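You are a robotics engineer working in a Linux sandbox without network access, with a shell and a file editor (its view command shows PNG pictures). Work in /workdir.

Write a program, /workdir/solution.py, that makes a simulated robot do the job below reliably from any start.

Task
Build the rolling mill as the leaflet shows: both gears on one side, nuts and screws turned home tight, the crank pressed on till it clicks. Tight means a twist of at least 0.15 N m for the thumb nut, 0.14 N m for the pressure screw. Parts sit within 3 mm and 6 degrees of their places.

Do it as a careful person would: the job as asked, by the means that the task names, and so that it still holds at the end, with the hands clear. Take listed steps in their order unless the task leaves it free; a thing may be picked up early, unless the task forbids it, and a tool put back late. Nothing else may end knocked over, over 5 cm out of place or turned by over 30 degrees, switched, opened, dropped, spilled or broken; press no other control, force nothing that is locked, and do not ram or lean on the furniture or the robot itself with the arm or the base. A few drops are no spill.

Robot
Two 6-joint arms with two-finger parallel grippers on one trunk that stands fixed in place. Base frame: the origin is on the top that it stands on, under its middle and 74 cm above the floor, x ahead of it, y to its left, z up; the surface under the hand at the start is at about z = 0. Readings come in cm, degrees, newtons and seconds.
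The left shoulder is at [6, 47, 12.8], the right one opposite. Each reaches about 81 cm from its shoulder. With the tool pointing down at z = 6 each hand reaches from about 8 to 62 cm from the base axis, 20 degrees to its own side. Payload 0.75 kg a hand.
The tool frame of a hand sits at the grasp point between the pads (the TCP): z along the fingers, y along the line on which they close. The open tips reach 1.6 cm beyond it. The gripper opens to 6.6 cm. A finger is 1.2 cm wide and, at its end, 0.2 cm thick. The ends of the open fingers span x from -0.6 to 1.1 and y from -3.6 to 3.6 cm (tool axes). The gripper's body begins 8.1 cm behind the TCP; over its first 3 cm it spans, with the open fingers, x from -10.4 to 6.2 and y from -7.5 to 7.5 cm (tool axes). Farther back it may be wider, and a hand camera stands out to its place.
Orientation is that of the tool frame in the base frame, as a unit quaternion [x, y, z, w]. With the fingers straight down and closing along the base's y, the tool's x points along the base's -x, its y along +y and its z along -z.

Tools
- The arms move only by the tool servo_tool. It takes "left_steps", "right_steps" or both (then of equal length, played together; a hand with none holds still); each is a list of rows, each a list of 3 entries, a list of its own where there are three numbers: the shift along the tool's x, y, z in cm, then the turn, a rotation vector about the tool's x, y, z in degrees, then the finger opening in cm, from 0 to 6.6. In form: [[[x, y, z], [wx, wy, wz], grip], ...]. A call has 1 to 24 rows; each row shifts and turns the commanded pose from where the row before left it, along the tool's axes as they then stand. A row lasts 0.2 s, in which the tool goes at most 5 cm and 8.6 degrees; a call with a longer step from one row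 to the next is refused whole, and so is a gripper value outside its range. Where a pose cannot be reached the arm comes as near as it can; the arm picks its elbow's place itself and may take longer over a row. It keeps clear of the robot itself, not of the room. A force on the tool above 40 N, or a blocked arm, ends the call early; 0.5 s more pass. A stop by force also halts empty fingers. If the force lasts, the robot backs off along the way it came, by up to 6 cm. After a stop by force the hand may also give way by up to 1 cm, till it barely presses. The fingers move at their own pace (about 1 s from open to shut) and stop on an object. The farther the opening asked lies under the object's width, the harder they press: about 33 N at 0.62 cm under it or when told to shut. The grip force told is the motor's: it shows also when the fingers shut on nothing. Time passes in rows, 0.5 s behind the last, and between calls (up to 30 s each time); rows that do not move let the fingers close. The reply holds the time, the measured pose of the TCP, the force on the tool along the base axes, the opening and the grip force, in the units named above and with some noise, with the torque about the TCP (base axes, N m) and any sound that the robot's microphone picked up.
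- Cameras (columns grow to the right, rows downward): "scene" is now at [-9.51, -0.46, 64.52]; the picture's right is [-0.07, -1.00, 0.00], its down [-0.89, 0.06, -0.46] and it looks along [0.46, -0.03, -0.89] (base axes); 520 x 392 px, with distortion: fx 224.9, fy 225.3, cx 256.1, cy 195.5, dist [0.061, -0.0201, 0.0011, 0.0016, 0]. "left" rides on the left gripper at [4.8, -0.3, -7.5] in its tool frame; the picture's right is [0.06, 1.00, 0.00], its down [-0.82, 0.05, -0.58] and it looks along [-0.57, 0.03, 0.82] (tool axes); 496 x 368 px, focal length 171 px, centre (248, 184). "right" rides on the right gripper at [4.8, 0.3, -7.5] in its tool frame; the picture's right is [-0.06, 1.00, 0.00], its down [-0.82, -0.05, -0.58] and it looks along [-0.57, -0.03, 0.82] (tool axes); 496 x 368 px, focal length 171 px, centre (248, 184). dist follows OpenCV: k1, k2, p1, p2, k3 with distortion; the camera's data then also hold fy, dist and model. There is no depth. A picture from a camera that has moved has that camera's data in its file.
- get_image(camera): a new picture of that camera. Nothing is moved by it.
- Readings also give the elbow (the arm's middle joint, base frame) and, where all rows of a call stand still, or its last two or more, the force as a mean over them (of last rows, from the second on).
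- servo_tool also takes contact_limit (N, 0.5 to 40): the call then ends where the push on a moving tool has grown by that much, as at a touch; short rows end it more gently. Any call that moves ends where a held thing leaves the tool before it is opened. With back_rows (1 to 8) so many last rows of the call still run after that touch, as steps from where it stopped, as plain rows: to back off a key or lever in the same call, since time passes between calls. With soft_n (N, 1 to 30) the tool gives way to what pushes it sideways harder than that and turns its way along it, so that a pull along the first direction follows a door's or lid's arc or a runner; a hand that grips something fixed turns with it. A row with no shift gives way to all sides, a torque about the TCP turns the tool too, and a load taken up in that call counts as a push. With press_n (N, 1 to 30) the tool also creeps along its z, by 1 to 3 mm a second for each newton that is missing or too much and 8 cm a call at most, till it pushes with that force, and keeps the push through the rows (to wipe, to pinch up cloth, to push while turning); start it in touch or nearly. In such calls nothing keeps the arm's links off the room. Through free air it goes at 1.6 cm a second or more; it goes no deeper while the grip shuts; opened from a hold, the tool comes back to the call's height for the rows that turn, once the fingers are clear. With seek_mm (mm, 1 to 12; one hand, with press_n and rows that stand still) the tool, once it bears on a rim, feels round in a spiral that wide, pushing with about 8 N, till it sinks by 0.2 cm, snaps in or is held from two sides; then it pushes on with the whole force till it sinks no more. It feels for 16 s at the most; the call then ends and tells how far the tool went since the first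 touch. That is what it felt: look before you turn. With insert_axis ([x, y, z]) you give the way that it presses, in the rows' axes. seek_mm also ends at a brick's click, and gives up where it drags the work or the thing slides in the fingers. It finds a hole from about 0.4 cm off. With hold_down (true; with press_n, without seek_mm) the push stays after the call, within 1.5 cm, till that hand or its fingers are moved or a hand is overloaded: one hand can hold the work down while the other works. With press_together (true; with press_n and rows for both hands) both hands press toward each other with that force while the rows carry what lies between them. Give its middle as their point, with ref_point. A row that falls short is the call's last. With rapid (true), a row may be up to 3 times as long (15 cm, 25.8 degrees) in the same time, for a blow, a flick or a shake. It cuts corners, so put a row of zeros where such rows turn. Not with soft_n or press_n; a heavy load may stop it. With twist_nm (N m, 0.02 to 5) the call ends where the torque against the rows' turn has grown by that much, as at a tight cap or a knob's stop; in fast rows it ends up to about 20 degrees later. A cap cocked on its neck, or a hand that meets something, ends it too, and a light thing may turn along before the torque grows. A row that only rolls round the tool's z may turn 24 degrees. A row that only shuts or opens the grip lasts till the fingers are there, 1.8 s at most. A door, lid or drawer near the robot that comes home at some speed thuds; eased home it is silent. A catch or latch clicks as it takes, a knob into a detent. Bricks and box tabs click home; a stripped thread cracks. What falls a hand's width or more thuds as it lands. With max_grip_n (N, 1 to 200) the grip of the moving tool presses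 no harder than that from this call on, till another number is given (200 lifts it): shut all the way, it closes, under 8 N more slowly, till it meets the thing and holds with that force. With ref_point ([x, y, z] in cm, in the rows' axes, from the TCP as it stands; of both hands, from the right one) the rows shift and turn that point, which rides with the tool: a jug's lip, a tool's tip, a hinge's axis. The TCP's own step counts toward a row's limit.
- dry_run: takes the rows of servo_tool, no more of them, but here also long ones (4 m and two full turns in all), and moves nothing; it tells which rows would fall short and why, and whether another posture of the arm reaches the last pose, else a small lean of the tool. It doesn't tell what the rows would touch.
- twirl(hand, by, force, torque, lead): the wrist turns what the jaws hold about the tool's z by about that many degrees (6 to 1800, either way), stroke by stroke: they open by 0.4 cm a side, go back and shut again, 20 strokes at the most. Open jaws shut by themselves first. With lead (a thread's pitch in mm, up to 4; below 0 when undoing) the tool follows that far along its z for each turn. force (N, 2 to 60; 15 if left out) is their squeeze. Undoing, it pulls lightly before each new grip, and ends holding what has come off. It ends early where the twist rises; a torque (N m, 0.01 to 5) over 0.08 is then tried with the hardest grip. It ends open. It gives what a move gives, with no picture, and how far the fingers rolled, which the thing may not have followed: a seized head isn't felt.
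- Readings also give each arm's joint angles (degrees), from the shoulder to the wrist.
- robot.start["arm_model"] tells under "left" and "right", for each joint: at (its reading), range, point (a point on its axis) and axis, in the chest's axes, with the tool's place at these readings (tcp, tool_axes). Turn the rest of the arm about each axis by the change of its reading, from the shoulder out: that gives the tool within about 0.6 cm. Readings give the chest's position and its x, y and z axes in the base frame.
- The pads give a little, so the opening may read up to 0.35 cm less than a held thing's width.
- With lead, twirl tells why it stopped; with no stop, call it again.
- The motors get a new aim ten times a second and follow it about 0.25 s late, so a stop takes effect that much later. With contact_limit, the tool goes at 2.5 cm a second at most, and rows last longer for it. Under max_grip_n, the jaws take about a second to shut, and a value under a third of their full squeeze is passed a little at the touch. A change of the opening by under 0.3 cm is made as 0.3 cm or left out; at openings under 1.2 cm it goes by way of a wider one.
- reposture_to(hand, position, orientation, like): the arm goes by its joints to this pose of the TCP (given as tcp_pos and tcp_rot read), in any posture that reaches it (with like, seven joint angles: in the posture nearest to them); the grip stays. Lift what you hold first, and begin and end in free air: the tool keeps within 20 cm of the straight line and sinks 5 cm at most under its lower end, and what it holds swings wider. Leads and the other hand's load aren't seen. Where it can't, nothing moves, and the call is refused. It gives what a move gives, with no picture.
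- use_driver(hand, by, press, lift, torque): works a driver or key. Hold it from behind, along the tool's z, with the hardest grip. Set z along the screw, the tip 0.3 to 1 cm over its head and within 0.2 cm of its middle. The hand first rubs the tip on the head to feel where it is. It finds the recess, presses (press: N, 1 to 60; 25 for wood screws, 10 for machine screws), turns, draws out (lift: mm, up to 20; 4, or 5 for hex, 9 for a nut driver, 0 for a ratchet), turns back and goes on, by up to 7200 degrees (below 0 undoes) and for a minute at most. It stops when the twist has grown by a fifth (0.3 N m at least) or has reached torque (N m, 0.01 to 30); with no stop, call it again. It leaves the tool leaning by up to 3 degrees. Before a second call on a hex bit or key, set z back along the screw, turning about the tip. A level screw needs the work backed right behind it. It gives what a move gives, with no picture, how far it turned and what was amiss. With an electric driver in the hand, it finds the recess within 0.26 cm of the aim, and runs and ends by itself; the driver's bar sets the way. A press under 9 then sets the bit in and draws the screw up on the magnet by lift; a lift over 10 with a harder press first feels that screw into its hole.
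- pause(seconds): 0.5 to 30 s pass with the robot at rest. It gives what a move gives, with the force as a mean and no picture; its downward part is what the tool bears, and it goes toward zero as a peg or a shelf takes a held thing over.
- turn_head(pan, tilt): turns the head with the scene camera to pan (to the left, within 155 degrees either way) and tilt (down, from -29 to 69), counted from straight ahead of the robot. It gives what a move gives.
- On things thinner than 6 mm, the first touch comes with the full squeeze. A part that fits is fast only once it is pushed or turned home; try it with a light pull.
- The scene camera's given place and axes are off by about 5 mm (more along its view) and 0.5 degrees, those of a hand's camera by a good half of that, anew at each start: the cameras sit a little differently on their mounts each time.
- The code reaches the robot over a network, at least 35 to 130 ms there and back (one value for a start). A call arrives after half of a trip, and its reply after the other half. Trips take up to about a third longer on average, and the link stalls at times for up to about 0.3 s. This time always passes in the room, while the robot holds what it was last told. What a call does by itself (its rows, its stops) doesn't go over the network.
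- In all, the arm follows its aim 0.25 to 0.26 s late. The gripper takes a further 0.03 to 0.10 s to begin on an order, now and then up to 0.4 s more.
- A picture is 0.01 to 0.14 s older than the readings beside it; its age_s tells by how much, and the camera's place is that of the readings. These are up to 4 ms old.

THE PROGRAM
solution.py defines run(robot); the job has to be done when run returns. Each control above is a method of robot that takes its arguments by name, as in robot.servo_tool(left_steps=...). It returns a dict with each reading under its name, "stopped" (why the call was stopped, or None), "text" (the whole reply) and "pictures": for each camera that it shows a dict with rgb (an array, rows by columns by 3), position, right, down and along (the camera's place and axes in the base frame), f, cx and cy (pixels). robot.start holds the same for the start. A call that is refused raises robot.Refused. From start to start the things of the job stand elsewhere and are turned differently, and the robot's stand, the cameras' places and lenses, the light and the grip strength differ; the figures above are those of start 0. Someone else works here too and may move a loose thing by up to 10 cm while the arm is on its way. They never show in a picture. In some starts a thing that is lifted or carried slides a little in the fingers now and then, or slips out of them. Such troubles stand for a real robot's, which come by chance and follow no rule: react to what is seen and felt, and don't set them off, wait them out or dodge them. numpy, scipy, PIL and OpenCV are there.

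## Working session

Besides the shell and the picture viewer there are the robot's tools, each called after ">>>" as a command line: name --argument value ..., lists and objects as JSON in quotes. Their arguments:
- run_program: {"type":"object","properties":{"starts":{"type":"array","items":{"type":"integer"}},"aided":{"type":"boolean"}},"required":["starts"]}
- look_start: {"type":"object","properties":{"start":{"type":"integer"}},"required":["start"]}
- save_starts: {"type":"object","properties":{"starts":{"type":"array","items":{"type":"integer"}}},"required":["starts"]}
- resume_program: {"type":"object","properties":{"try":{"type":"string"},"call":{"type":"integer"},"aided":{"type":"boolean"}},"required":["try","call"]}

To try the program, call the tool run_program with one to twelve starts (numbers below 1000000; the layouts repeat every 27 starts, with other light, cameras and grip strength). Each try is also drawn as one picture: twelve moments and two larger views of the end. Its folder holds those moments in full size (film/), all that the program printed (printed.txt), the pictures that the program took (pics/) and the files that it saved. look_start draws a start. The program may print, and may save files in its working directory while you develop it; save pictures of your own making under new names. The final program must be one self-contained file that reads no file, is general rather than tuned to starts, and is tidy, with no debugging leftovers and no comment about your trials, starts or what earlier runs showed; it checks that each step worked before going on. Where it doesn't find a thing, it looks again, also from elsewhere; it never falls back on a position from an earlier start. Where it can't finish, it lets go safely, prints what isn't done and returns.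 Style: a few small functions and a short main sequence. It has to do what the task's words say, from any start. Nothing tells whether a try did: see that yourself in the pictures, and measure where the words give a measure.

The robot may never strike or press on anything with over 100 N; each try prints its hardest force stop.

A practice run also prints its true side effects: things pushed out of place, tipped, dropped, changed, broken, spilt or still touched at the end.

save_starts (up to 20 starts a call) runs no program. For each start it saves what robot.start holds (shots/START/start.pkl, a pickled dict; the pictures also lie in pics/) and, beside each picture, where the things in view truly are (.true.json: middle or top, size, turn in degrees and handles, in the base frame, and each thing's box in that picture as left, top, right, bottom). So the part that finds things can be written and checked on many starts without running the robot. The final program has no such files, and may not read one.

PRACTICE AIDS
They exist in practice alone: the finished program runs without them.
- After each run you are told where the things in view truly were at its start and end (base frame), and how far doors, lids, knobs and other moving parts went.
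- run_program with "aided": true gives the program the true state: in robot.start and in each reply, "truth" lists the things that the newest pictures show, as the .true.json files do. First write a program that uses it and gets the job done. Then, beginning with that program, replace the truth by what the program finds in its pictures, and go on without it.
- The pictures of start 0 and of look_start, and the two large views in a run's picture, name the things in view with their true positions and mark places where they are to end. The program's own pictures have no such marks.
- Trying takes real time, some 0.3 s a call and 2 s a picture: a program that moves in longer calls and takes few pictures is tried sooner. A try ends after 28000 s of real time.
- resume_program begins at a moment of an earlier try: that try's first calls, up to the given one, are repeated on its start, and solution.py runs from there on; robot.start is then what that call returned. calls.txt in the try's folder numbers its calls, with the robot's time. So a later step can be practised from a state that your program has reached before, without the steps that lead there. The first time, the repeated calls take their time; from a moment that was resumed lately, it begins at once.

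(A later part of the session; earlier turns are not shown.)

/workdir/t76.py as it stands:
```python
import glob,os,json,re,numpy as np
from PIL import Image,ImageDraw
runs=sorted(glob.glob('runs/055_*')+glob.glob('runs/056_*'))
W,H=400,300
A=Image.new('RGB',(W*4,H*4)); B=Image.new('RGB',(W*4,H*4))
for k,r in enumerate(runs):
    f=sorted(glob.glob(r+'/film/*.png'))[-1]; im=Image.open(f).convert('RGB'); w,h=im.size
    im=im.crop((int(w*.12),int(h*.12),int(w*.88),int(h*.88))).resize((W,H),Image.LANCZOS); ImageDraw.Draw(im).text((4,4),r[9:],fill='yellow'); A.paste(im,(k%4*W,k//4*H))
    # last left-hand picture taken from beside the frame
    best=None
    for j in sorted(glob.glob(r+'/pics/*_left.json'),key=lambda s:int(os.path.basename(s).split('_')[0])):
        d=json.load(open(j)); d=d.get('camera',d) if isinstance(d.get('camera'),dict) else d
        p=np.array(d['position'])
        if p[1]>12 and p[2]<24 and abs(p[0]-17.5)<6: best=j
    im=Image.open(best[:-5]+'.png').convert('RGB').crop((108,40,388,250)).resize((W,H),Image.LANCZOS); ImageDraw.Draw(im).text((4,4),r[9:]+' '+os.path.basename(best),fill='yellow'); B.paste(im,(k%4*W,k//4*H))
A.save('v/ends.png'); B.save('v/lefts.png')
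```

>>> run_program --starts '[164,165,166,167,168,169,170,171]'

```text
start 164: the program ran to its end; ended at 1993 s after 1113 calls; force stops 0; side effects: none; picture: runs/068_start164/film.png
truly, at the start (base frame, cm): bronze bearing middle [2.9, -12.8, 2.5], turned 92.0 degrees; bronze bearing middle [5.0, -23.0, 2.5], turned -90.0 degrees; bronze bearing middle [5.7, -32.9, 2.5], turned 96.0 degrees; bronze bearing middle [14.5, -13.7, 2.5], turned -52.0 degrees; pressure block middle [11.8, -23.0, 1.9], turned -90.0 degrees; pressure block middle [11.8, -29.8, 1.9], turned -90.0 degrees; drive roller middle [3.0, 25.7, 2.9], turned -84.0 degrees; top roller middle [9.6, 25.7, 2.9], turned -85.0 degrees; mill bridge middle [20.4, 31.4, 1.7], turned 37.0 degrees; thumb nut middle [24.8, -11.2, 0.7], turned 67.0 degrees; pressure screw middle [24.0, -15.8, 3.8], turned 90.0 degrees; thumb nut middle [17.9, -21.0, 1.5], turned 90.0 degrees; pressure screw middle [24.0, -22.2, 3.8], turned 90.0 degrees; mill crank middle [21.5, -29.2, 2.0], turned 0.0 degrees; fittings board middle [14.5, -23.0, 1.5], turned -90.0 degrees; rolling mill leaflet middle [45.5, -4.7, 13.3], turned -104.0 degrees
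truly, at the end (base frame, cm): bronze bearing middle [17.5, -2.4, 12.2], turned 90.0 degrees; bronze bearing middle [17.5, -2.4, 8.7], turned -90.0 degrees; pressure block middle [17.5, -2.4, 14.0], turned -90.0 degrees; pressure block middle [17.5, 6.4, 14.0], turned -90.0 degrees; drive roller middle [17.5, 1.6, 8.6], turned -180.0 degrees; top roller middle [17.5, 2.8, 12.0], turned -8.0 degrees; mill bridge middle [17.5, 2.0, 16.5], turned -91.0 degrees; thumb nut middle [20.1, -2.4, 17.7], turned 26.0 degrees; pressure screw middle [17.4, -2.4, 18.1], turned 90.0 degrees; thumb nut middle [14.9, 6.4, 17.7], turned 37.0 degrees; pressure screw middle [17.5, 6.4, 18.1], turned 86.0 degrees; mill crank middle [18.0, -8.0, 5.6], turned 0.0 degrees; fittings board middle [14.5, -23.0, 1.5], turned -90.0 degrees; roller board middle [11.4, 24.7, 1.6], turned -98.0 degrees; rolling mill leaflet middle [45.5, -4.7, 13.3], turned -104.0 degrees; mill frame middle [17.5, 2.0, 8.9], turned -90.0 degrees
The mill is built.

start 165: the program ran to its end; ended at 2024 s after 1104 calls; force stops 0; side effects: none; picture: runs/068_start165/film.png
truly, at the start (base frame, cm): bronze bearing middle [0.2, -16.1, 2.3], turned -136.0 degrees; bronze bearing middle [5.2, -25.6, 2.5], turned -87.0 degrees; bronze bearing middle [5.5, -32.4, 2.5], turned -87.0 degrees; bronze bearing middle [10.3, -17.8, 2.5], turned 15.0 degrees; pressure block middle [11.3, -23.4, 1.9], turned -35.0 degrees; pressure block middle [12.3, -34.3, 1.9], turned -102.0 degrees; drive roller middle [2.7, 20.5, 2.9], turned 39.0 degrees; top roller middle [8.6, 23.2, 2.9], turned 24.0 degrees; mill bridge middle [20.1, 19.0, 1.7], turned 111.0 degrees; thumb nut middle [19.5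, -15.1, 1.5], turned -172.0 degrees; pressure screw middle [32.0, -27.4, 1.5], turned -94.0 degrees; thumb nut middle [10.0, -29.0, 1.5], turned 50.0 degrees; pressure screw middle [24.1, -23.9, 3.8], turned 93.0 degrees; mill crank middle [22.0, -31.1, 2.0], turned 3.0 degrees; fittings board middle [14.7, -25.2, 1.5], turned -87.0 degrees
truly, at the end (base frame, cm): bronze bearing middle [17.5, -2.5, 12.2], turned -90.0 degrees; bronze bearing middle [17.5, -2.4, 8.7], turned -90.0 degrees; pressure block middle [17.5, -2.4, 14.0], turned -90.0 degrees; pressure block middle [17.5, 6.4, 14.0], turned -90.0 degrees; drive roller middle [17.5, 1.6, 8.6], turned -180.0 degrees; top roller middle [17.5, 2.7, 12.0], turned -13.0 degrees; mill bridge middle [17.5, 2.0, 16.5], turned 90.0 degrees; thumb nut middle [14.9, 6.4, 17.7], turned -132.0 degrees; pressure screw middle [17.5, 6.4, 18.1], turned -134.0 degrees; thumb nut middle [20.1, -2.4, 17.7], turned 25.0 degrees; pressure screw middle [17.6, -2.4, 18.1], turned 152.0 degrees; mill crank middle [18.1, -8.0, 5.7], turned 0.0 degrees; fittings board middle [14.7, -25.2, 1.5], turned -87.0 degrees; roller board middle [10.8, 23.1, 1.6], turned -74.0 degrees; mill frame middle [17.5, 2.0, 8.9], turned -90.0 degrees; rolling mill leaflet middle [48.3, 3.5, 13.3], turned -80.0 degrees
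Hitch: the block is not where it was
The mill is built.

start 166: the program ran to its end; ended at 2072 s after 1148 calls; force stops 0; side effects: none; picture: runs/068_start166/film.png
truly, at the start (base frame, cm): bronze bearing middle [4.2, -14.5, 2.5], turned -13.0 degrees; bronze bearing middle [6.4, -24.7, 2.5], turned -161.0 degrees; bronze bearing middle [2.5, -31.6, 2.5], turned 32.0 degrees; bronze bearing middle [11.8, -17.8, 2.5], turned -93.0 degrees; pressure block middle [11.5, -24.6, 1.9], turned -93.0 degrees; pressure block middle [12.5, -34.1, 1.9], turned -135.0 degrees; drive roller middle [1.3, 24.9, 2.9], turned -50.0 degrees; top roller middle [7.7, 26.5, 2.9], turned -55.0 degrees; mill bridge middle [16.7, 26.7, 1.7], turned -84.0 degrees; thumb nut middle [26.6, -11.6, 0.7], turned -8.0 degrees; pressure screw middle [24.0, -17.9, 3.8], turned 87.0 degrees; thumb nut middle [17.7, -22.8, 1.5], turned 87.0 degrees; pressure screw middle [23.7, -24.3, 3.8], turned 87.0 degrees; mill crank middle [20.9, -31.2, 2.0], turned -3.0 degrees; fittings board middle [14.2, -24.7, 1.5], turned -93.0 degrees; roller board middle [9.8, 26.0, 1.6], turned -84.0 degrees
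truly, at the end (base frame, cm): bronze bearing middle [17.5, -2.4, 8.7], turned -90.0 degrees; bronze bearing middle [17.5, -2.4, 12.2], turned 90.0 degrees; pressure block middle [17.5, -2.4, 14.0], turned -90.0 degrees; drive roller middle [17.5, 1.6, 8.6], turned -180.0 degrees; top roller middle [17.5, 2.7, 12.0], turned -141.0 degrees; mill bridge middle [17.4, 1.9, 16.5], turned -90.0 degrees; thumb nut middle [20.1, -2.4, 17.7], turned -30.0 degrees; pressure screw middle [17.4, -2.5, 18.1], turned 133.0 degrees; thumb nut middle [14.9, 6.4, 17.7], turned 41.0 degrees; pressure screw middle [17.4, 6.3, 18.1], turned 148.0 degrees; mill crank middle [18.3, -8.0, 5.7], turned 0.0 degrees; fittings board middle [14.1, -24.8, 1.5], turned -93.0 degrees; roller board middle [9.8, 26.0, 1.6], turned -84.0 degrees; mill frame middle [17.5, 2.0, 8.9], turned -90.0 degrees; rolling mill leaflet middle [44.6, -3.0, 13.3], turned -107.0 degrees
Hitch: the nut is not where it was
The mill is built.

start 167: the program ran to its end; ended at 2459 s after 1371 calls; force stops 0; side effects: none; picture: runs/068_start167/film.png
truly, at the start (base frame, cm): bronze bearing middle [-0.4, -18.4, 2.1], turned -140.0 degrees; bronze bearing middle [5.0, -23.0, 2.5], turned -90.0 degrees; bronze bearing middle [5.0, -29.8, 2.5], turned -90.0 degrees; bronze bearing middle [8.9, -11.0, 2.1], turned -77.0 degrees; pressure block middle [11.8, -23.0, 1.9], turned -90.0 degrees; pressure block middle [10.6, -35.3, 1.3], turned -130.0 degrees; drive roller middle [3.8, 24.7, 2.9], turned -57.0 degrees; top roller middle [10.3, 25.5, 2.9], turned -62.0 degrees; mill bridge middle [19.3, 24.6, 1.7], turned -91.0 degrees; thumb nut middle [6.4, -18.2, 1.5], turned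 49.0 degrees; pressure screw middle [24.0, -15.8, 3.8], turned 90.0 degrees; thumb nut middle [9.9, -30.1, 1.5], turned 91.0 degrees; pressure screw middle [25.5, -20.8, 2.3], turned -160.0 degrees; mill crank middle [21.5, -29.3, 2.0], turned 0.0 degrees; fittings board middle [14.5, -23.0, 1.5], turned -90.0 degrees; rolling mill leaflet middle [44.7, -6.5, 13.3], turned -82.0 degrees
truly, at the end (base frame, cm): bronze bearing middle [17.5, -2.4, 8.7], turned -90.0 degrees; bronze bearing middle [17.5, -2.4, 12.2], turned 90.0 degrees; pressure block middle [17.5, -2.4, 14.0], turned -90.0 degrees; pressure block middle [17.5, 6.4, 14.0], turned 90.0 degrees; drive roller middle [17.5, 1.6, 8.6], turned -180.0 degrees; top roller middle [17.5, 2.6, 12.0], turned -14.0 degrees; mill bridge middle [17.5, 2.0, 16.5], turned -90.0 degrees; thumb nut middle [20.1, -2.4, 17.7], turned 4.0 degrees; pressure screw middle [17.5, -2.4, 18.1], turned -168.0 degrees; thumb nut middle [14.9, 6.4, 17.7], turned 58.0 degrees; pressure screw middle [17.6, 6.4, 18.1], turned 65.0 degrees; mill crank middle [17.8, -8.0, 5.6], turned 0.0 degrees; fittings board middle [14.5, -23.0, 1.5], turned -90.0 degrees; roller board middle [12.3, 24.7, 1.6], turned -91.0 degrees; rolling mill leaflet middle [44.7, -6.5, 13.3], turned -82.0 degrees; mill frame middle [17.5, 2.0, 8.9], turned -90.0 degrees
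Hitch: the bearing is not where it was
Hitch: the screw has turned in the fingers
The mill is built.

start 168: the program ran to its end; ended at 2178 s after 1186 calls; force stops 0; side effects: none; picture: runs/068_start168/film.png
truly, at the start (base frame, cm): bronze bearing middle [7.8, -18.5, 2.5], turned -174.0 degrees; bronze bearing middle [2.0, -23.0, 2.5], turned 92.0 degrees; bronze bearing middle [5.4, -33.1, 2.5], turned -171.0 degrees; bronze bearing middle [8.9, -12.2, 2.2], turned -179.0 degrees; pressure block middle [11.7, -29.4, 1.9], turned -59.0 degrees; pressure block middle [14.0, -35.4, 1.6], turned 136.0 degrees; drive roller middle [4.3, 25.6, 2.9], turned -68.0 degrees; top roller middle [10.8, 26.9, 2.9], turned -69.0 degrees; mill bridge middle [20.1, 31.4, 1.7], turned -57.0 degrees; thumb nut middle [12.9, -18.4, 1.5], turned 158.0 degrees; pressure screw middle [25.9, -22.6, 1.4], turned -77.0 degrees; thumb nut middle [4.3, -27.9, 1.5], turned -176.0 degrees; pressure screw middle [36.9, -27.3, 1.5], turned 169.0 degrees; mill crank middle [21.6, -29.0, 2.0], turned 7.0 degrees; fittings board middle [13.9, -23.6, 1.5], turned -83.0 degrees; rolling mill leaflet middle [44.7, 10.1, 13.3], turned -101.0 degrees
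truly, at the end (base frame, cm): bronze bearing middle [17.5, -2.4, 8.7], turned 90.0 degrees; bronze bearing middle [17.5, -2.4, 12.2], turned -90.0 degrees; pressure block middle [17.5, -2.4, 14.0], turned -90.0 degrees; drive roller middle [17.5, 1.6, 8.6], turned -180.0 degrees; top roller middle [17.5, 2.7, 12.0], turned -133.0 degrees; mill bridge middle [17.5, 1.9, 16.5], turned -90.0 degrees; thumb nut middle [14.9, 6.4, 17.7], turned 68.0 degrees; pressure screw middle [17.5, -2.5, 18.1], turned -83.0 degrees; thumb nut middle [20.1, -2.4, 17.7], turned 129.0 degrees; pressure screw middle [17.5, 6.3, 18.1], turned -69.0 degrees; mill crank middle [18.3, -8.0, 5.7], turned 0.0 degrees; roller board middle [12.8, 26.3, 1.6], turned -87.0 degrees; fittings board middle [13.9, -23.6, 1.5], turned -83.0 degrees; rolling mill leaflet middle [44.7, 10.1, 13.3], turned -101.0 degrees; mill frame middle [17.5, 2.0, 8.9], turned -90.0 degrees
The mill is built.

start 169: the program ran to its end; ended at 2149 s after 1194 calls; force stops 0; side effects: none; picture: runs/068_start169/film.png
truly, at the start (base frame, cm): bronze bearing middle [4.2, -11.3, 2.3], turned 45.0 degrees; bronze bearing middle [4.7, -22.7, 2.5], turned -97.0 degrees; bronze bearing middle [3.8, -29.5, 2.5], turned -97.0 degrees; bronze bearing middle [10.7, -17.6, 2.5], turned -171.0 degrees; pressure block middle [11.4, -23.6, 1.9], turned -97.0 degrees; pressure block middle [10.6, -30.3, 1.9], turned -97.0 degrees; drive roller middle [3.2, 25.5, 2.9], turned -64.0 degrees; top roller middle [9.6, 27.2, 2.9], turned -66.0 degrees; mill bridge middle [18.1, 32.3, 1.7], turned 62.0 degrees; thumb nut middle [21.1, -15.5, 1.5], turned -71.0 degrees; pressure screw middle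 [27.3, -14.1, 1.0], turned 81.0 degrees; thumb nut middle [17.7, -22.3, 1.5], turned 83.0 degrees; pressure screw middle [23.6, -24.3, 3.8], turned 83.0 degrees; mill crank middle [20.3, -31.0, 2.0], turned -7.0 degrees; fittings board middle [14.1, -23.9, 1.5], turned -97.0 degrees
truly, at the end (base frame, cm): bronze bearing middle [17.5, -2.4, 12.2], turned 90.0 degrees; bronze bearing middle [17.5, -2.4, 8.7], turned 90.0 degrees; pressure block middle [17.5, -2.4, 14.0], turned -90.0 degrees; pressure block middle [17.5, 6.4, 14.0], turned -90.0 degrees; drive roller middle [17.5, 1.6, 8.6], turned -180.0 degrees; top roller middle [17.5, 2.7, 12.0], turned -114.0 degrees; mill bridge middle [17.4, 1.9, 16.5], turned 90.0 degrees; thumb nut middle [20.1, -2.4, 17.7], turned -117.0 degrees; pressure screw middle [17.4, 6.3, 18.1], turned 166.0 degrees; thumb nut middle [14.9, 6.4, 17.7], turned 129.0 degrees; pressure screw middle [17.4, -2.5, 18.1], turned 145.0 degrees; mill crank middle [18.2, -8.0, 5.7], turned 0.0 degrees; fittings board middle [14.0, -23.9, 1.5], turned -97.0 degrees; roller board middle [11.6, 26.7, 1.6], turned -84.0 degrees; rolling mill leaflet middle [44.4, 7.4, 13.3], turned -89.0 degrees; mill frame middle [17.5, 2.0, 8.9], turned -90.0 degrees
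Hitch: the bearing has turned in the fingers
Hitch: the block has slipped
The mill is built.

start 170: the program ran to its end; ended at 2260 s after 1232 calls; force stops 0; side effects: none; picture: runs/068_start170/film.png
truly, at the start (base frame, cm): bronze bearing middle [4.2, -11.4, 2.5], turned -101.0 degrees; bronze bearing middle [10.9, -28.4, 2.5], turned -2.0 degrees; bronze bearing middle [4.3, -28.8, 2.5], turned -7.0 degrees; bronze bearing middle [12.1, -16.2, 2.5], turned -100.0 degrees; pressure block middle [10.8, -22.9, 1.9], turned -100.0 degrees; pressure block middle [8.8, -34.3, 1.6], turned 51.0 degrees; drive roller middle [9.2, 21.5, 2.9], turned -65.0 degrees; top roller middle [15.4, 23.7, 2.9], turned -66.0 degrees; mill bridge middle [23.2, 33.7, 1.7], turned -137.0 degrees; thumb nut middle [18.2, -16.6, 1.5], turned 80.0 degrees; pressure screw middle [25.8, -19.0, 2.3], turned 40.0 degrees; thumb nut middle [17.2, -22.0, 1.5], turned 80.0 degrees; pressure screw middle [23.0, -24.3, 3.8], turned 80.0 degrees; mill crank middle [19.2, -30.8, 2.0], turned -10.0 degrees; rolling mill leaflet middle [47.1, 12.2, 13.3], turned -76.0 degrees; fittings board middle [13.5, -23.4, 1.5], turned -100.0 degrees
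truly, at the end (base frame, cm): bronze bearing middle [17.5, -2.4, 12.2], turned -90.0 degrees; bronze bearing middle [17.5, -2.4, 8.7], turned 90.0 degrees; pressure block middle [17.5, -2.4, 14.0], turned 90.0 degrees; pressure block middle [17.5, 6.4, 14.0], turned -90.0 degrees; drive roller middle [17.5, 1.6, 8.6], turned -180.0 degrees; top roller middle [17.5, 2.7, 12.0], turned -135.0 degrees; mill bridge middle [17.5, 2.0, 16.5], turned 89.0 degrees; thumb nut middle [20.1, -2.4, 17.7], turned 62.0 degrees; pressure screw middle [17.5, 6.4, 18.1], turned 175.0 degrees; thumb nut middle [14.9, 6.4, 17.7], turned 128.0 degrees; pressure screw middle [17.4, -2.4, 18.1], turned 139.0 degrees; mill crank middle [18.2, -8.0, 5.7], turned 0.0 degrees; roller board middle [17.5, 23.4, 1.6], turned -79.0 degrees; fittings board middle [13.5, -23.3, 1.5], turned -100.0 degrees; rolling mill leaflet middle [47.1, 12.2, 13.3], turned -76.0 degrees; mill frame middle [17.5, 2.0, 8.9], turned -90.0 degrees
Hitch: the bearing has turned in the fingers
Hitch: the nut has slipped
The mill is built.

start 171: the program ran to its end; ended at 2564 s after 1344 calls; force stops 0; side effects: none; picture: runs/068_start171/film.png
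truly, at the start (base frame, cm): bronze bearing middle [1.8, -15.4, 2.5], turned 42.0 degrees; bronze bearing middle [4.7, -24.6, 2.5], turned -89.0 degrees; bronze bearing middle [6.1, -33.2, 2.5], turned 127.0 degrees; bronze bearing middle [9.6, -11.2, 1.7], turned 91.0 degrees; pressure block middle [11.5, -24.4, 1.9], turned -89.0 degrees; pressure block middle [11.7, -31.2, 1.9], turned -89.0 degrees; drive roller middle [1.6, 25.5, 2.9], turned 11.0 degrees; top roller middle [8.0, 26.8, 2.9], turned -2.0 degrees; mill bridge middle [16.6, 20.7, 1.7], turned -93.0 degrees; thumb nut middle [17.5, -15.2, 1.5], turned 162.0 degrees; pressure screw middle [32.7, -29.2, 1.5], turned -43.0 degrees; thumb nut middle [17.5, -22.3, 1.5], turned 91.0 degrees; pressure screw middle [30.5, -16.1, 3.0], turned 28.0 degrees; mill crank middle [21.3, -30.5, 2.0], turned 1.0 degrees; mill frame middle [17.5, 2.0, 8.9], turned -90.0 degrees; rolling mill leaflet middle [45.6, 0.5, 13.3], turned -84.0 degrees
truly, at the end (base frame, cm): bronze bearing middle [17.5, -2.4, 8.7], turned -90.0 degrees; bronze bearing middle [17.5, -2.4, 12.2], turned 90.0 degrees; pressure block middle [17.5, -2.4, 14.0], turned -90.0 degrees; pressure block middle [17.5, 6.4, 14.0], turned -90.0 degrees; drive roller middle [17.5, 1.6, 8.6], turned -180.0 degrees; top roller middle [17.5, 2.8, 12.0], turned -122.0 degrees; mill bridge middle [17.5, 2.0, 16.5], turned -90.0 degrees; thumb nut middle [14.9, 6.4, 17.7], turned 134.0 degrees; pressure screw middle [17.5, -2.4, 18.1], turned -152.0 degrees; thumb nut middle [20.1, -2.4, 17.7], turned 63.0 degrees; pressure screw middle [17.5, 6.4, 18.1], turned 34.0 degrees; mill crank middle [17.9, -8.0, 5.6], turned 0.0 degrees; fittings board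 middle [14.2, -24.4, 1.5], turned -89.0 degrees; roller board middle [10.0, 26.2, 1.6], turned -87.0 degrees; mill frame middle [17.5, 2.0, 8.9], turned -90.0 degrees; rolling mill leaflet middle [45.6, 0.5, 13.3], turned -84.0 degrees
Hitch: the screw sticks
Hitch: the screw is not where it was
The mill is built.
```

```bash
cd /workdir; md5sum solution.py
```

```text
95702adb8ed46cb2db164a5ca76e4579  solution.py
```

>>> run_program --starts '[172,173,174,176,177,178,179,183]'

```text
start 172: the program ran to its end; ended at 2203 s after 1180 calls; force stops 0; side effects: none; picture: runs/069_start172/film.png
truly, at the start (base frame, cm): bronze bearing middle [0.7, -14.9, 2.5], turned -136.0 degrees; bronze bearing middle [5.1, -23.2, 2.5], turned -148.0 degrees; bronze bearing middle [3.5, -31.1, 2.5], turned -92.0 degrees; bronze bearing middle [9.1, -10.6, 1.3], turned 98.0 degrees; pressure block middle [10.5, -24.5, 1.9], turned -92.0 degrees; pressure block middle [11.6, -30.2, 1.9], turned 30.0 degrees; drive roller middle [3.9, 25.4, 2.9], turned -54.0 degrees; top roller middle [10.3, 26.6, 2.9], turned -59.0 degrees; mill bridge middle [19.3, 26.2, 1.7], turned -88.0 degrees; thumb nut middle [13.0, -19.8, 1.5], turned -105.0 degrees; pressure screw middle [23.0, -17.7, 3.8], turned 88.0 degrees; thumb nut middle [16.7, -22.7, 1.5], turned 88.0 degrees; pressure screw middle [37.5, -27.6, 1.5], turned -88.0 degrees; mill crank middle [20.0, -31.1, 2.0], turned -2.0 degrees; fittings board middle [13.2, -24.6, 1.5], turned -92.0 degrees; rolling mill leaflet middle [44.3, 10.1, 13.3], turned -75.0 degrees
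truly, at the end (base frame, cm): bronze bearing middle [17.5, -2.4, 8.7], turned 90.0 degrees; bronze bearing middle [17.5, -2.4, 12.2], turned 90.0 degrees; pressure block middle [17.5, -2.4, 14.0], turned -90.0 degrees; pressure block middle [17.5, 6.4, 14.0], turned 90.0 degrees; drive roller middle [17.5, 1.7, 8.6], turned -180.0 degrees; top roller middle [17.5, 2.8, 12.0], turned -50.0 degrees; mill bridge middle [17.6, 2.0, 16.5], turned -90.0 degrees; thumb nut middle [14.9, 6.4, 17.7], turned -54.0 degrees; pressure screw middle [17.6, -2.4, 18.1], turned 135.0 degrees; thumb nut middle [20.1, -2.4, 17.7], turned 106.0 degrees; pressure screw middle [17.6, 6.4, 18.1], turned -139.0 degrees; mill crank middle [17.9, -8.0, 5.6], turned 0.0 degrees; fittings board middle [13.2, -24.6, 1.5], turned -92.0 degrees; roller board middle [12.4, 25.9, 1.6], turned -88.0 degrees; rolling mill leaflet middle [44.3, 10.1, 13.3], turned -75.0 degrees; mill frame middle [17.5, 2.0, 8.9], turned -90.0 degrees
Hitch: the bearing is not where it was
The mill is built.

start 173: the program ran to its end; ended at 2130 s after 1189 calls; force stops 0; side effects: none; picture: runs/069_start173/film.png
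truly, at the start (base frame, cm): bronze bearing middle [2.7, -12.0, 2.4], turned 38.0 degrees; bronze bearing middle [5.0, -23.4, 2.5], turned -93.0 degrees; bronze bearing middle [4.8, -32.7, 2.5], turned -105.0 degrees; bronze bearing middle [10.2, -14.6, 2.5], turned -112.0 degrees; pressure block middle [11.8, -23.8, 1.9], turned -93.0 degrees; pressure block middle [12.3, -33.1, 1.9], turned 101.0 degrees; drive roller middle [1.9, 22.8, 2.9], turned -22.0 degrees; top roller middle [8.4, 23.8, 2.9], turned -34.0 degrees; mill bridge middle [18.1, 19.2, 1.7], turned 97.0 degrees; thumb nut middle [18.0, -11.0, 0.7], turned 89.0 degrees; pressure screw middle [24.4, -17.4, 3.8], turned 87.0 degrees; thumb nut middle [17.1, -23.1, 1.5], turned -72.0 degrees; pressure screw middle [24.0, -23.8, 3.8], turned 87.0 degrees; mill crank middle [21.1, -30.7, 2.0], turned -3.0 degrees; fittings board middle [14.5, -24.0, 1.5], turned -93.0 degrees; rolling mill leaflet middle [46.9, 9.8, 13.3], turned -105.0 degrees
truly, at the end (base frame, cm): bronze bearing middle [17.5, -2.4, 12.2], turned 90.0 degrees; bronze bearing middle [17.5, -2.4, 8.7], turned 90.0 degrees; pressure block middle [17.5, -2.4, 14.0], turned -90.0 degrees; pressure block middle [17.5, 6.4, 14.0], turned 90.0 degrees; drive roller middle [17.5, 1.6, 8.6], turned -180.0 degrees; top roller middle [17.5, 2.6, 12.0], turned -147.0 degrees; mill bridge middle [17.4, 1.9, 16.5], turned 90.0 degrees; thumb nut middle [20.1, -2.4, 17.7], turned 94.0 degrees; pressure screw middle [17.4, -2.5, 18.1], turned 74.0 degrees; thumb nut middle [14.9, 6.4, 17.7], turned -170.0 degrees; pressure screw middle [17.5, 6.3, 18.1], turned 69.0 degrees; mill crank middle [18.3, -8.0, 5.7], turned 0.0 degrees; fittings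 board middle [14.4, -24.0, 1.5], turned -93.0 degrees; roller board middle [10.4, 23.1, 1.6], turned -90.0 degrees; rolling mill leaflet middle [46.9, 9.8, 13.3], turned -105.0 degrees; mill frame middle [17.5, 2.0, 8.9], turned -90.0 degrees
Hitch: the crank has slipped
The mill is built.

start 174: the program ran to its end; ended at 2291 s after 1220 calls; force stops 0; side effects: none; picture: runs/069_start174/film.png
truly, at the start (base frame, cm): bronze bearing middle [3.6, -17.1, 2.5], turned -117.0 degrees; bronze bearing middle [2.9, -23.1, 2.5], turned 147.0 degrees; bronze bearing middle [4.1, -31.7, 2.5], turned -81.0 degrees; bronze bearing middle [14.8, -11.4, 2.3], turned 39.0 degrees; pressure block middle [11.8, -23.0, 1.9], turned -90.0 degrees; pressure block middle [9.9, -28.0, 1.9], turned -2.0 degrees; drive roller middle [6.1, 23.5, 2.9], turned -63.0 degrees; top roller middle [12.4, 25.3, 2.9], turned -65.0 degrees; mill bridge middle [19.4, 32.3, 1.7], turned 93.0 degrees; thumb nut middle [3.3, -11.6, 1.0], turned 61.0 degrees; pressure screw middle [33.2, -27.4, 1.5], turned -87.0 degrees; thumb nut middle [17.9, -21.0, 1.5], turned 90.0 degrees; pressure screw middle [25.9, -20.9, 2.3], turned -64.0 degrees; mill crank middle [21.5, -29.2, 2.0], turned 0.0 degrees; fittings board middle [14.5, -23.0, 1.5], turned -90.0 degrees; roller board middle [14.5, 24.8, 1.6], turned -83.0 degrees
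truly, at the end (base frame, cm): bronze bearing middle [17.5, -2.4, 12.2], turned 90.0 degrees; bronze bearing middle [17.5, -2.4, 8.7], turned 90.0 degrees; pressure block middle [17.5, -2.4, 14.0], turned -90.0 degrees; pressure block middle [17.5, 6.4, 14.0], turned 90.0 degrees; drive roller middle [17.5, 1.6, 8.6], turned -180.0 degrees; top roller middle [17.5, 2.8, 12.0], turned -177.0 degrees; mill bridge middle [17.5, 1.9, 16.5], turned 90.0 degrees; thumb nut middle [14.9, 6.4, 17.7], turned 156.0 degrees; pressure screw middle [17.6, 6.3, 18.1], turned 78.0 degrees; thumb nut middle [20.1, -2.4, 17.7], turned 84.0 degrees; pressure screw middle [17.5, -2.5, 18.1], turned -147.0 degrees; mill crank middle [17.9, -8.0, 5.6], turned 0.0 degrees; roller board middle [14.5, 24.8, 1.6], turned -83.0 degrees; fittings board middle [14.5, -23.0, 1.5], turned -90.0 degrees; mill frame middle [17.5, 2.0, 8.9], turned -90.0 degrees; rolling mill leaflet middle [45.0, 0.0, 13.3], turned -94.0 degrees
The mill is built.

start 176: the program ran to its end; ended at 3014 s after 1609 calls; force stops 0; side effects: none; picture: runs/069_start176/film.png
truly, at the start (base frame, cm): bronze bearing middle [5.9, -14.1, 2.5], turned 65.0 degrees; bronze bearing middle [3.9, -22.3, 2.5], turned -130.0 degrees; bronze bearing middle [5.1, -30.7, 2.5], turned -11.0 degrees; bronze bearing middle [11.8, -16.2, 2.5], turned -90.0 degrees; pressure block middle [13.2, -22.3, 1.9], turned 135.0 degrees; pressure block middle [12.5, -35.0, 1.3], turned 162.0 degrees; drive roller middle [5.2, 20.7, 2.9], turned -64.0 degrees; top roller middle [11.4, 22.8, 2.9], turned -65.0 degrees; mill bridge middle [19.3, 33.6, 1.7], turned 164.0 degrees; thumb nut middle [21.7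, -11.7, 1.1], turned -29.0 degrees; pressure screw middle [34.7, -27.5, 1.5], turned 2.0 degrees; thumb nut middle [17.9, -21.0, 1.5], turned 90.0 degrees; pressure screw middle [24.8, -20.0, 1.9], turned 154.0 degrees; mill crank middle [21.5, -29.2, 2.0], turned 0.0 degrees; mill frame middle [17.5, 2.0, 8.9], turned -90.0 degrees; rolling mill leaflet middle [44.4, 10.8, 13.3], turned -103.0 degrees
truly, at the end (base frame, cm): bronze bearing middle [17.5, -2.4, 8.7], turned -90.0 degrees; bronze bearing middle [17.5, -2.4, 12.2], turned -90.0 degrees; pressure block middle [17.5, -2.4, 14.0], turned 90.0 degrees; pressure block middle [17.5, 6.4, 14.0], turned 90.0 degrees; drive roller middle [17.5, 1.6, 8.6], turned -180.0 degrees; top roller middle [17.5, 2.8, 12.0], turned -8.0 degrees; mill bridge middle [17.4, 1.9, 16.5], turned 90.0 degrees; thumb nut middle [14.9, 6.4, 17.7], turned -174.0 degrees; pressure screw middle [17.5, 6.3, 18.1], turned -122.0 degrees; thumb nut middle [20.1, -2.4, 17.7], turned 96.0 degrees; pressure screw middle [17.4, -2.5, 18.1], turned -124.0 degrees; mill crank middle [18.0, -8.0, 5.6], turned 0.0 degrees; fittings board middle [14.3, -22.9, 1.5], turned -90.0 degrees; roller board middle [13.5, 22.5, 1.6], turned -79.0 degrees; rolling mill leaflet middle [44.4, 10.8, 13.3], turned -103.0 degrees; mill frame middle [17.5, 2.0, 8.9], turned -90.0 degrees
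Hitch: the bearing has slipped
Hitch: the bearing has slipped
Hitch: the bearing has turned in the fingers
Hitch: the nut has slipped
Hitch: the screw has turned in the fingers
Hitch: the crank has slipped
Hitch: the crank sticks
Hitch: the crank sticks
Hitch: the crank sticks
The mill is built.

start 177: the program ran to its end; ended at 3021 s after 1641 calls; force stops 0; side effects: none; picture: runs/069_start177/film.png
truly, at the start (base frame, cm): bronze bearing middle [5.8, -20.1, 2.5], turned 179.0 degrees; bronze bearing middle [4.8, -26.1, 2.5], turned -103.0 degrees; bronze bearing middle [18.3, -22.3, 2.5], turned 69.0 degrees; bronze bearing middle [23.8, -10.7, 2.1], turned 103.0 degrees; pressure block middle [11.8, -23.0, 1.9], turned -90.0 degrees; pressure block middle [11.8, -29.8, 1.9], turned -90.0 degrees; drive roller middle [6.5, 23.7, 2.9], turned -57.0 degrees; top roller middle [13.1, 24.5, 2.9], turned -61.0 degrees; mill bridge middle [22.0, 23.8, 1.7], turned -91.0 degrees; thumb nut middle [16.1, -14.1, 1.5], turned 9.0 degrees; pressure screw middle [25.8, -16.2, 2.3], turned 64.0 degrees; thumb nut middle [2.6, -34.9, 1.1], turned 4.0 degrees; pressure screw middle [24.0, -22.2, 3.8], turned 90.0 degrees; mill crank middle [21.5, -29.2, 2.0], turned 0.0 degrees; fittings board middle [14.5, -23.0, 1.5], turned -90.0 degrees; rolling mill leaflet middle [46.7, 0.7, 13.3], turned -97.0 degrees
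truly, at the end (base frame, cm): bronze bearing middle [17.5, -2.4, 8.7], turned 90.0 degrees; bronze bearing middle [17.5, -2.4, 12.2], turned 91.0 degrees; pressure block middle [17.5, -2.4, 14.0], turned -90.0 degrees; pressure block middle [17.5, 6.4, 14.0], turned 90.0 degrees; drive roller middle [17.5, 1.7, 8.6], turned -180.0 degrees; top roller middle [17.5, 2.7, 12.0], turned -116.0 degrees; mill bridge middle [17.6, 2.0, 16.5], turned -90.0 degrees; thumb nut middle [20.1, -2.4, 17.7], turned 11.0 degrees; pressure screw middle [17.6, -2.4, 18.1], turned -129.0 degrees; thumb nut middle [14.9, 6.4, 17.7], turned -3.0 degrees; pressure screw middle [17.6, 6.4, 18.1], turned 78.0 degrees; mill crank middle [18.0, -8.0, 5.6], turned 0.0 degrees; roller board middle [15.1, 23.8, 1.6], turned -91.0 degrees; fittings board middle [14.5, -23.0, 1.5], turned -90.0 degrees; mill frame middle [17.5, 2.0, 8.9], turned -90.0 degrees; rolling mill leaflet middle [46.8, 0.7, 13.3], turned -97.0 degrees
Hitch: the bearing has slipped
Hitch: the bearing has slipped
Hitch: the nut has turned in the fingers
Hitch: the screw does not go in
Hitch: the screw has turned in the fingers
Hitch: the screw is not where it was
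The mill is built.

start 178: the program ran to its end; ended at 2045 s after 1166 calls; force stops 0; side effects: none; picture: runs/069_start178/film.png
truly, at the start (base frame, cm): bronze bearing middle [6.0, -17.1, 2.5], turned -88.0 degrees; bronze bearing middle [6.2, -25.3, 2.5], turned 178.0 degrees; bronze bearing middle [6.4, -30.7, 2.5], turned -88.0 degrees; bronze bearing middle [12.1, -15.3, 2.5], turned -137.0 degrees; pressure block middle [13.2, -26.4, 1.9], turned 146.0 degrees; pressure block middle [12.2, -32.9, 1.9], turned -44.0 degrees; drive roller middle [1.9, 24.5, 2.9], turned -74.0 degrees; top roller middle [8.4, 25.4, 2.9], turned -75.0 degrees; mill bridge middle [18.5, 30.3, 1.7], turned -137.0 degrees; thumb nut middle [0.3, -12.3, 0.7], turned 144.0 degrees; pressure screw middle [24.9, -16.1, 3.8], turned 92.0 degrees; thumb nut middle [19.0, -21.5, 1.5], turned 92.0 degrees; pressure screw middle [25.1, -22.5, 3.8], turned 92.0 degrees; mill crank middle [22.9, -29.6, 2.0], turned 2.0 degrees; fittings board middle [15.7, -23.6, 1.5], turned -88.0 degrees; rolling mill leaflet middle [48.4, 8.5, 13.3], turned -93.0 degrees
truly, at the end (base frame, cm): bronze bearing middle [17.5, -2.4, 12.2], turned 91.0 degrees; bronze bearing middle [17.5, -2.4, 8.7], turned 90.0 degrees; pressure block middle [17.5, -2.4, 14.0], turned 90.0 degrees; pressure block middle [17.5, 6.4, 14.0], turned 90.0 degrees; drive roller middle [17.5, 1.6, 8.6], turned -180.0 degrees; top roller middle [17.5, 2.8, 12.0], turned -135.0 degrees; mill bridge middle [17.5, 2.1, 16.5], turned -91.0 degrees; thumb nut middle [14.9, 6.4, 17.7], turned 41.0 degrees; pressure screw middle [17.5, -2.3, 18.1], turned 79.0 degrees; thumb nut middle [20.1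, -2.4, 17.7], turned 71.0 degrees; pressure screw middle [17.6, 6.5, 18.1], turned 88.0 degrees; mill crank middle [18.4, -8.0, 5.7], turned 0.0 degrees; fittings board middle [15.6, -23.6, 1.5], turned -88.0 degrees; roller board middle [10.4, 24.7, 1.6], turned -90.0 degrees; rolling mill leaflet middle [48.4, 8.5, 13.3], turned -93.0 degrees; mill frame middle [17.5, 2.0, 8.9], turned -90.0 degrees
The mill is built.

start 179: the program ran to its end; ended at 2279 s after 1194 calls; force stops 0; side effects: none; picture: runs/069_start179/film.png
truly, at the start (base frame, cm): bronze bearing middle [8.4, -11.8, 2.4], turned -137.0 degrees; bronze bearing middle [11.1, -28.5, 2.5], turned 92.0 degrees; bronze bearing middle [3.1, -32.4, 2.5], turned 137.0 degrees; bronze bearing middle [0.4, -20.7, 2.2], turned -92.0 degrees; pressure block middle [13.0, -23.7, 1.9], turned 69.0 degrees; pressure block middle [11.7, -35.3, 1.3], turned -155.0 degrees; drive roller middle [3.8, 21.9, 2.9], turned 50.0 degrees; top roller middle [9.7, 24.7, 2.9], turned 39.0 degrees; mill bridge middle [20.7, 19.4, 1.7], turned -161.0 degrees; thumb nut middle [15.8, -17.2, 1.5], turned -154.0 degrees; pressure screw middle [25.4, -12.8, 1.5], turned 113.0 degrees; thumb nut middle [6.3, -21.4, 1.5], turned 111.0 degrees; pressure screw middle [31.4, -24.8, 1.5], turned 111.0 degrees; mill crank middle [21.5, -29.2, 2.0], turned 0.0 degrees; fittings board middle [14.5, -23.0, 1.5], turned -90.0 degrees
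truly, at the end (base frame, cm): bronze bearing middle [17.5, -2.4, 8.7], turned 90.0 degrees; bronze bearing middle [17.5, -2.4, 12.2], turned 90.0 degrees; pressure block middle [17.5, -2.5, 14.0], turned -90.0 degrees; pressure block middle [17.5, 6.4, 14.0], turned 90.0 degrees; drive roller middle [17.5, 1.6, 8.6], turned 180.0 degrees; top roller middle [17.5, 2.8, 12.0], turned -98.0 degrees; mill bridge middle [17.5, 2.0, 16.5], turned 89.0 degrees; thumb nut middle [14.9, 6.4, 17.7], turned 133.0 degrees; pressure screw middle [17.4, -2.4, 18.1], turned -164.0 degrees; thumb nut middle [20.1, -2.4, 17.7], turned 69.0 degrees; pressure screw middle [17.5, 6.4, 18.1], turned -137.0 degrees; mill crank middle [17.8, -8.0, 5.6], turned 0.0 degrees; fittings board middle [14.5, -23.0, 1.5], turned -90.0 degrees; roller board middle [11.8, 24.6, 1.6], turned -73.0 degrees; rolling mill leaflet middle [47.7, -6.0, 13.3], turned -86.0 degrees; mill frame middle [17.5, 2.0, 8.9], turned -90.0 degrees
The mill is built.

start 183: the program ran to its end; ended at 2088 s after 1142 calls; force stops 0; side effects: none; picture: runs/069_start183/film.png
truly, at the start (base frame, cm): bronze bearing middle [1.8, -19.9, 2.5], turned 110.0 degrees; bronze bearing middle [3.3, -25.4, 2.5], turned 149.0 degrees; bronze bearing middle [4.9, -33.7, 2.5], turned 57.0 degrees; bronze bearing middle [11.3, -10.4, 1.3], turned -89.0 degrees; pressure block middle [9.0, -23.5, 1.9], turned 104.0 degrees; pressure block middle [13.6, -31.6, 1.9], turned -158.0 degrees; drive roller middle [4.5, 20.0, 2.9], turned -72.0 degrees; top roller middle [10.9, 21.2, 2.9], turned -74.0 degrees; mill bridge middle [20.7, 27.0, 1.7], turned 78.0 degrees; thumb nut middle [18.9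, -16.7, 1.5], turned 133.0 degrees; pressure screw middle [23.8, -16.3, 3.8], turned 92.0 degrees; thumb nut middle [17.9, -21.7, 1.5], turned 92.0 degrees; pressure screw middle [24.1, -22.7, 3.8], turned 92.0 degrees; mill crank middle [21.8, -29.9, 2.0], turned 2.0 degrees; fittings board middle [14.6, -23.9, 1.5], turned -88.0 degrees; roller board middle [13.0, 20.6, 1.6], turned -88.0 degrees
truly, at the end (base frame, cm): bronze bearing middle [17.5, -2.4, 8.7], turned 90.0 degrees; bronze bearing middle [17.5, -2.4, 12.2], turned -90.0 degrees; pressure block middle [17.5, -2.4, 14.0], turned 90.0 degrees; pressure block middle [17.5, 6.4, 14.0], turned -90.0 degrees; drive roller middle [17.5, 1.6, 8.6], turned -180.0 degrees; top roller middle [17.5, 2.7, 12.0], turned -8.0 degrees; mill bridge middle [17.6, 1.9, 16.5], turned 90.0 degrees; thumb nut middle [20.1, -2.4, 17.7], turned 122.0 degrees; pressure screw middle [17.5, -2.5, 18.1], turned 92.0 degrees; thumb nut middle [14.9, 6.4, 17.7], turned 148.0 degrees; pressure screw middle [17.6, 6.3, 18.1], turned 90.0 degrees; mill crank middle [18.1, -8.0, 5.7], turned 0.0 degrees; fittings board middle [14.6, -23.9, 1.5], turned -88.0 degrees; roller board middle [13.0, 20.6, 1.6], turned -88.0 degrees; mill frame middle [17.5, 2.0, 8.9], turned -90.0 degrees; rolling mill leaflet middle [47.8, 1.9, 13.3], turned -93.0 degrees
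The mill is built.
```

```bash
cd /workdir; sed -i "s#runs/055_\*#runs/068_*#; s#runs/056_\*#runs/069_*#" t76.py && python3 t76.py && cat runs/068_*/printed.txt runs/069_*/printed.txt | sort | uniq -c | sort -rn; grep -l slipped runs/06[89]_*/printed.txt | wc -l; md5sum solution.py runs/069_start183/solution.py; grep -n -i -E "open\(|pickle|truth|start [0-9]|trial|debug|print\(" solution.py
```

```text
     16 The mill is built.
      4 Hitch: the bearing has slipped
      3 Hitch: the screw has turned in the fingers
      3 Hitch: the crank sticks
      3 Hitch: the bearing has turned in the fingers
      2 Hitch: the screw is not where it was
      2 Hitch: the nut has slipped
      2 Hitch: the crank has slipped
      2 Hitch: the bearing is not where it was
      1 Hitch: the screw sticks
      1 Hitch: the screw does not go in
      1 Hitch: the nut is not where it was
      1 Hitch: the nut has turned in the fingers
      1 Hitch: the block is not where it was
      1 Hitch: the block has slipped
5
95702adb8ed46cb2db164a5ca76e4579  solution.py
95702adb8ed46cb2db164a5ca76e4579  runs/069_start183/solution.py
1664:            print('Hitch:', trouble)
1674:            print('Hitch:', trouble)
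1675:    print('Not done: the hands are not parked')
1685:        print('The mill is built.')
1687:        print('Not done:', ', '.join(to_do))
```

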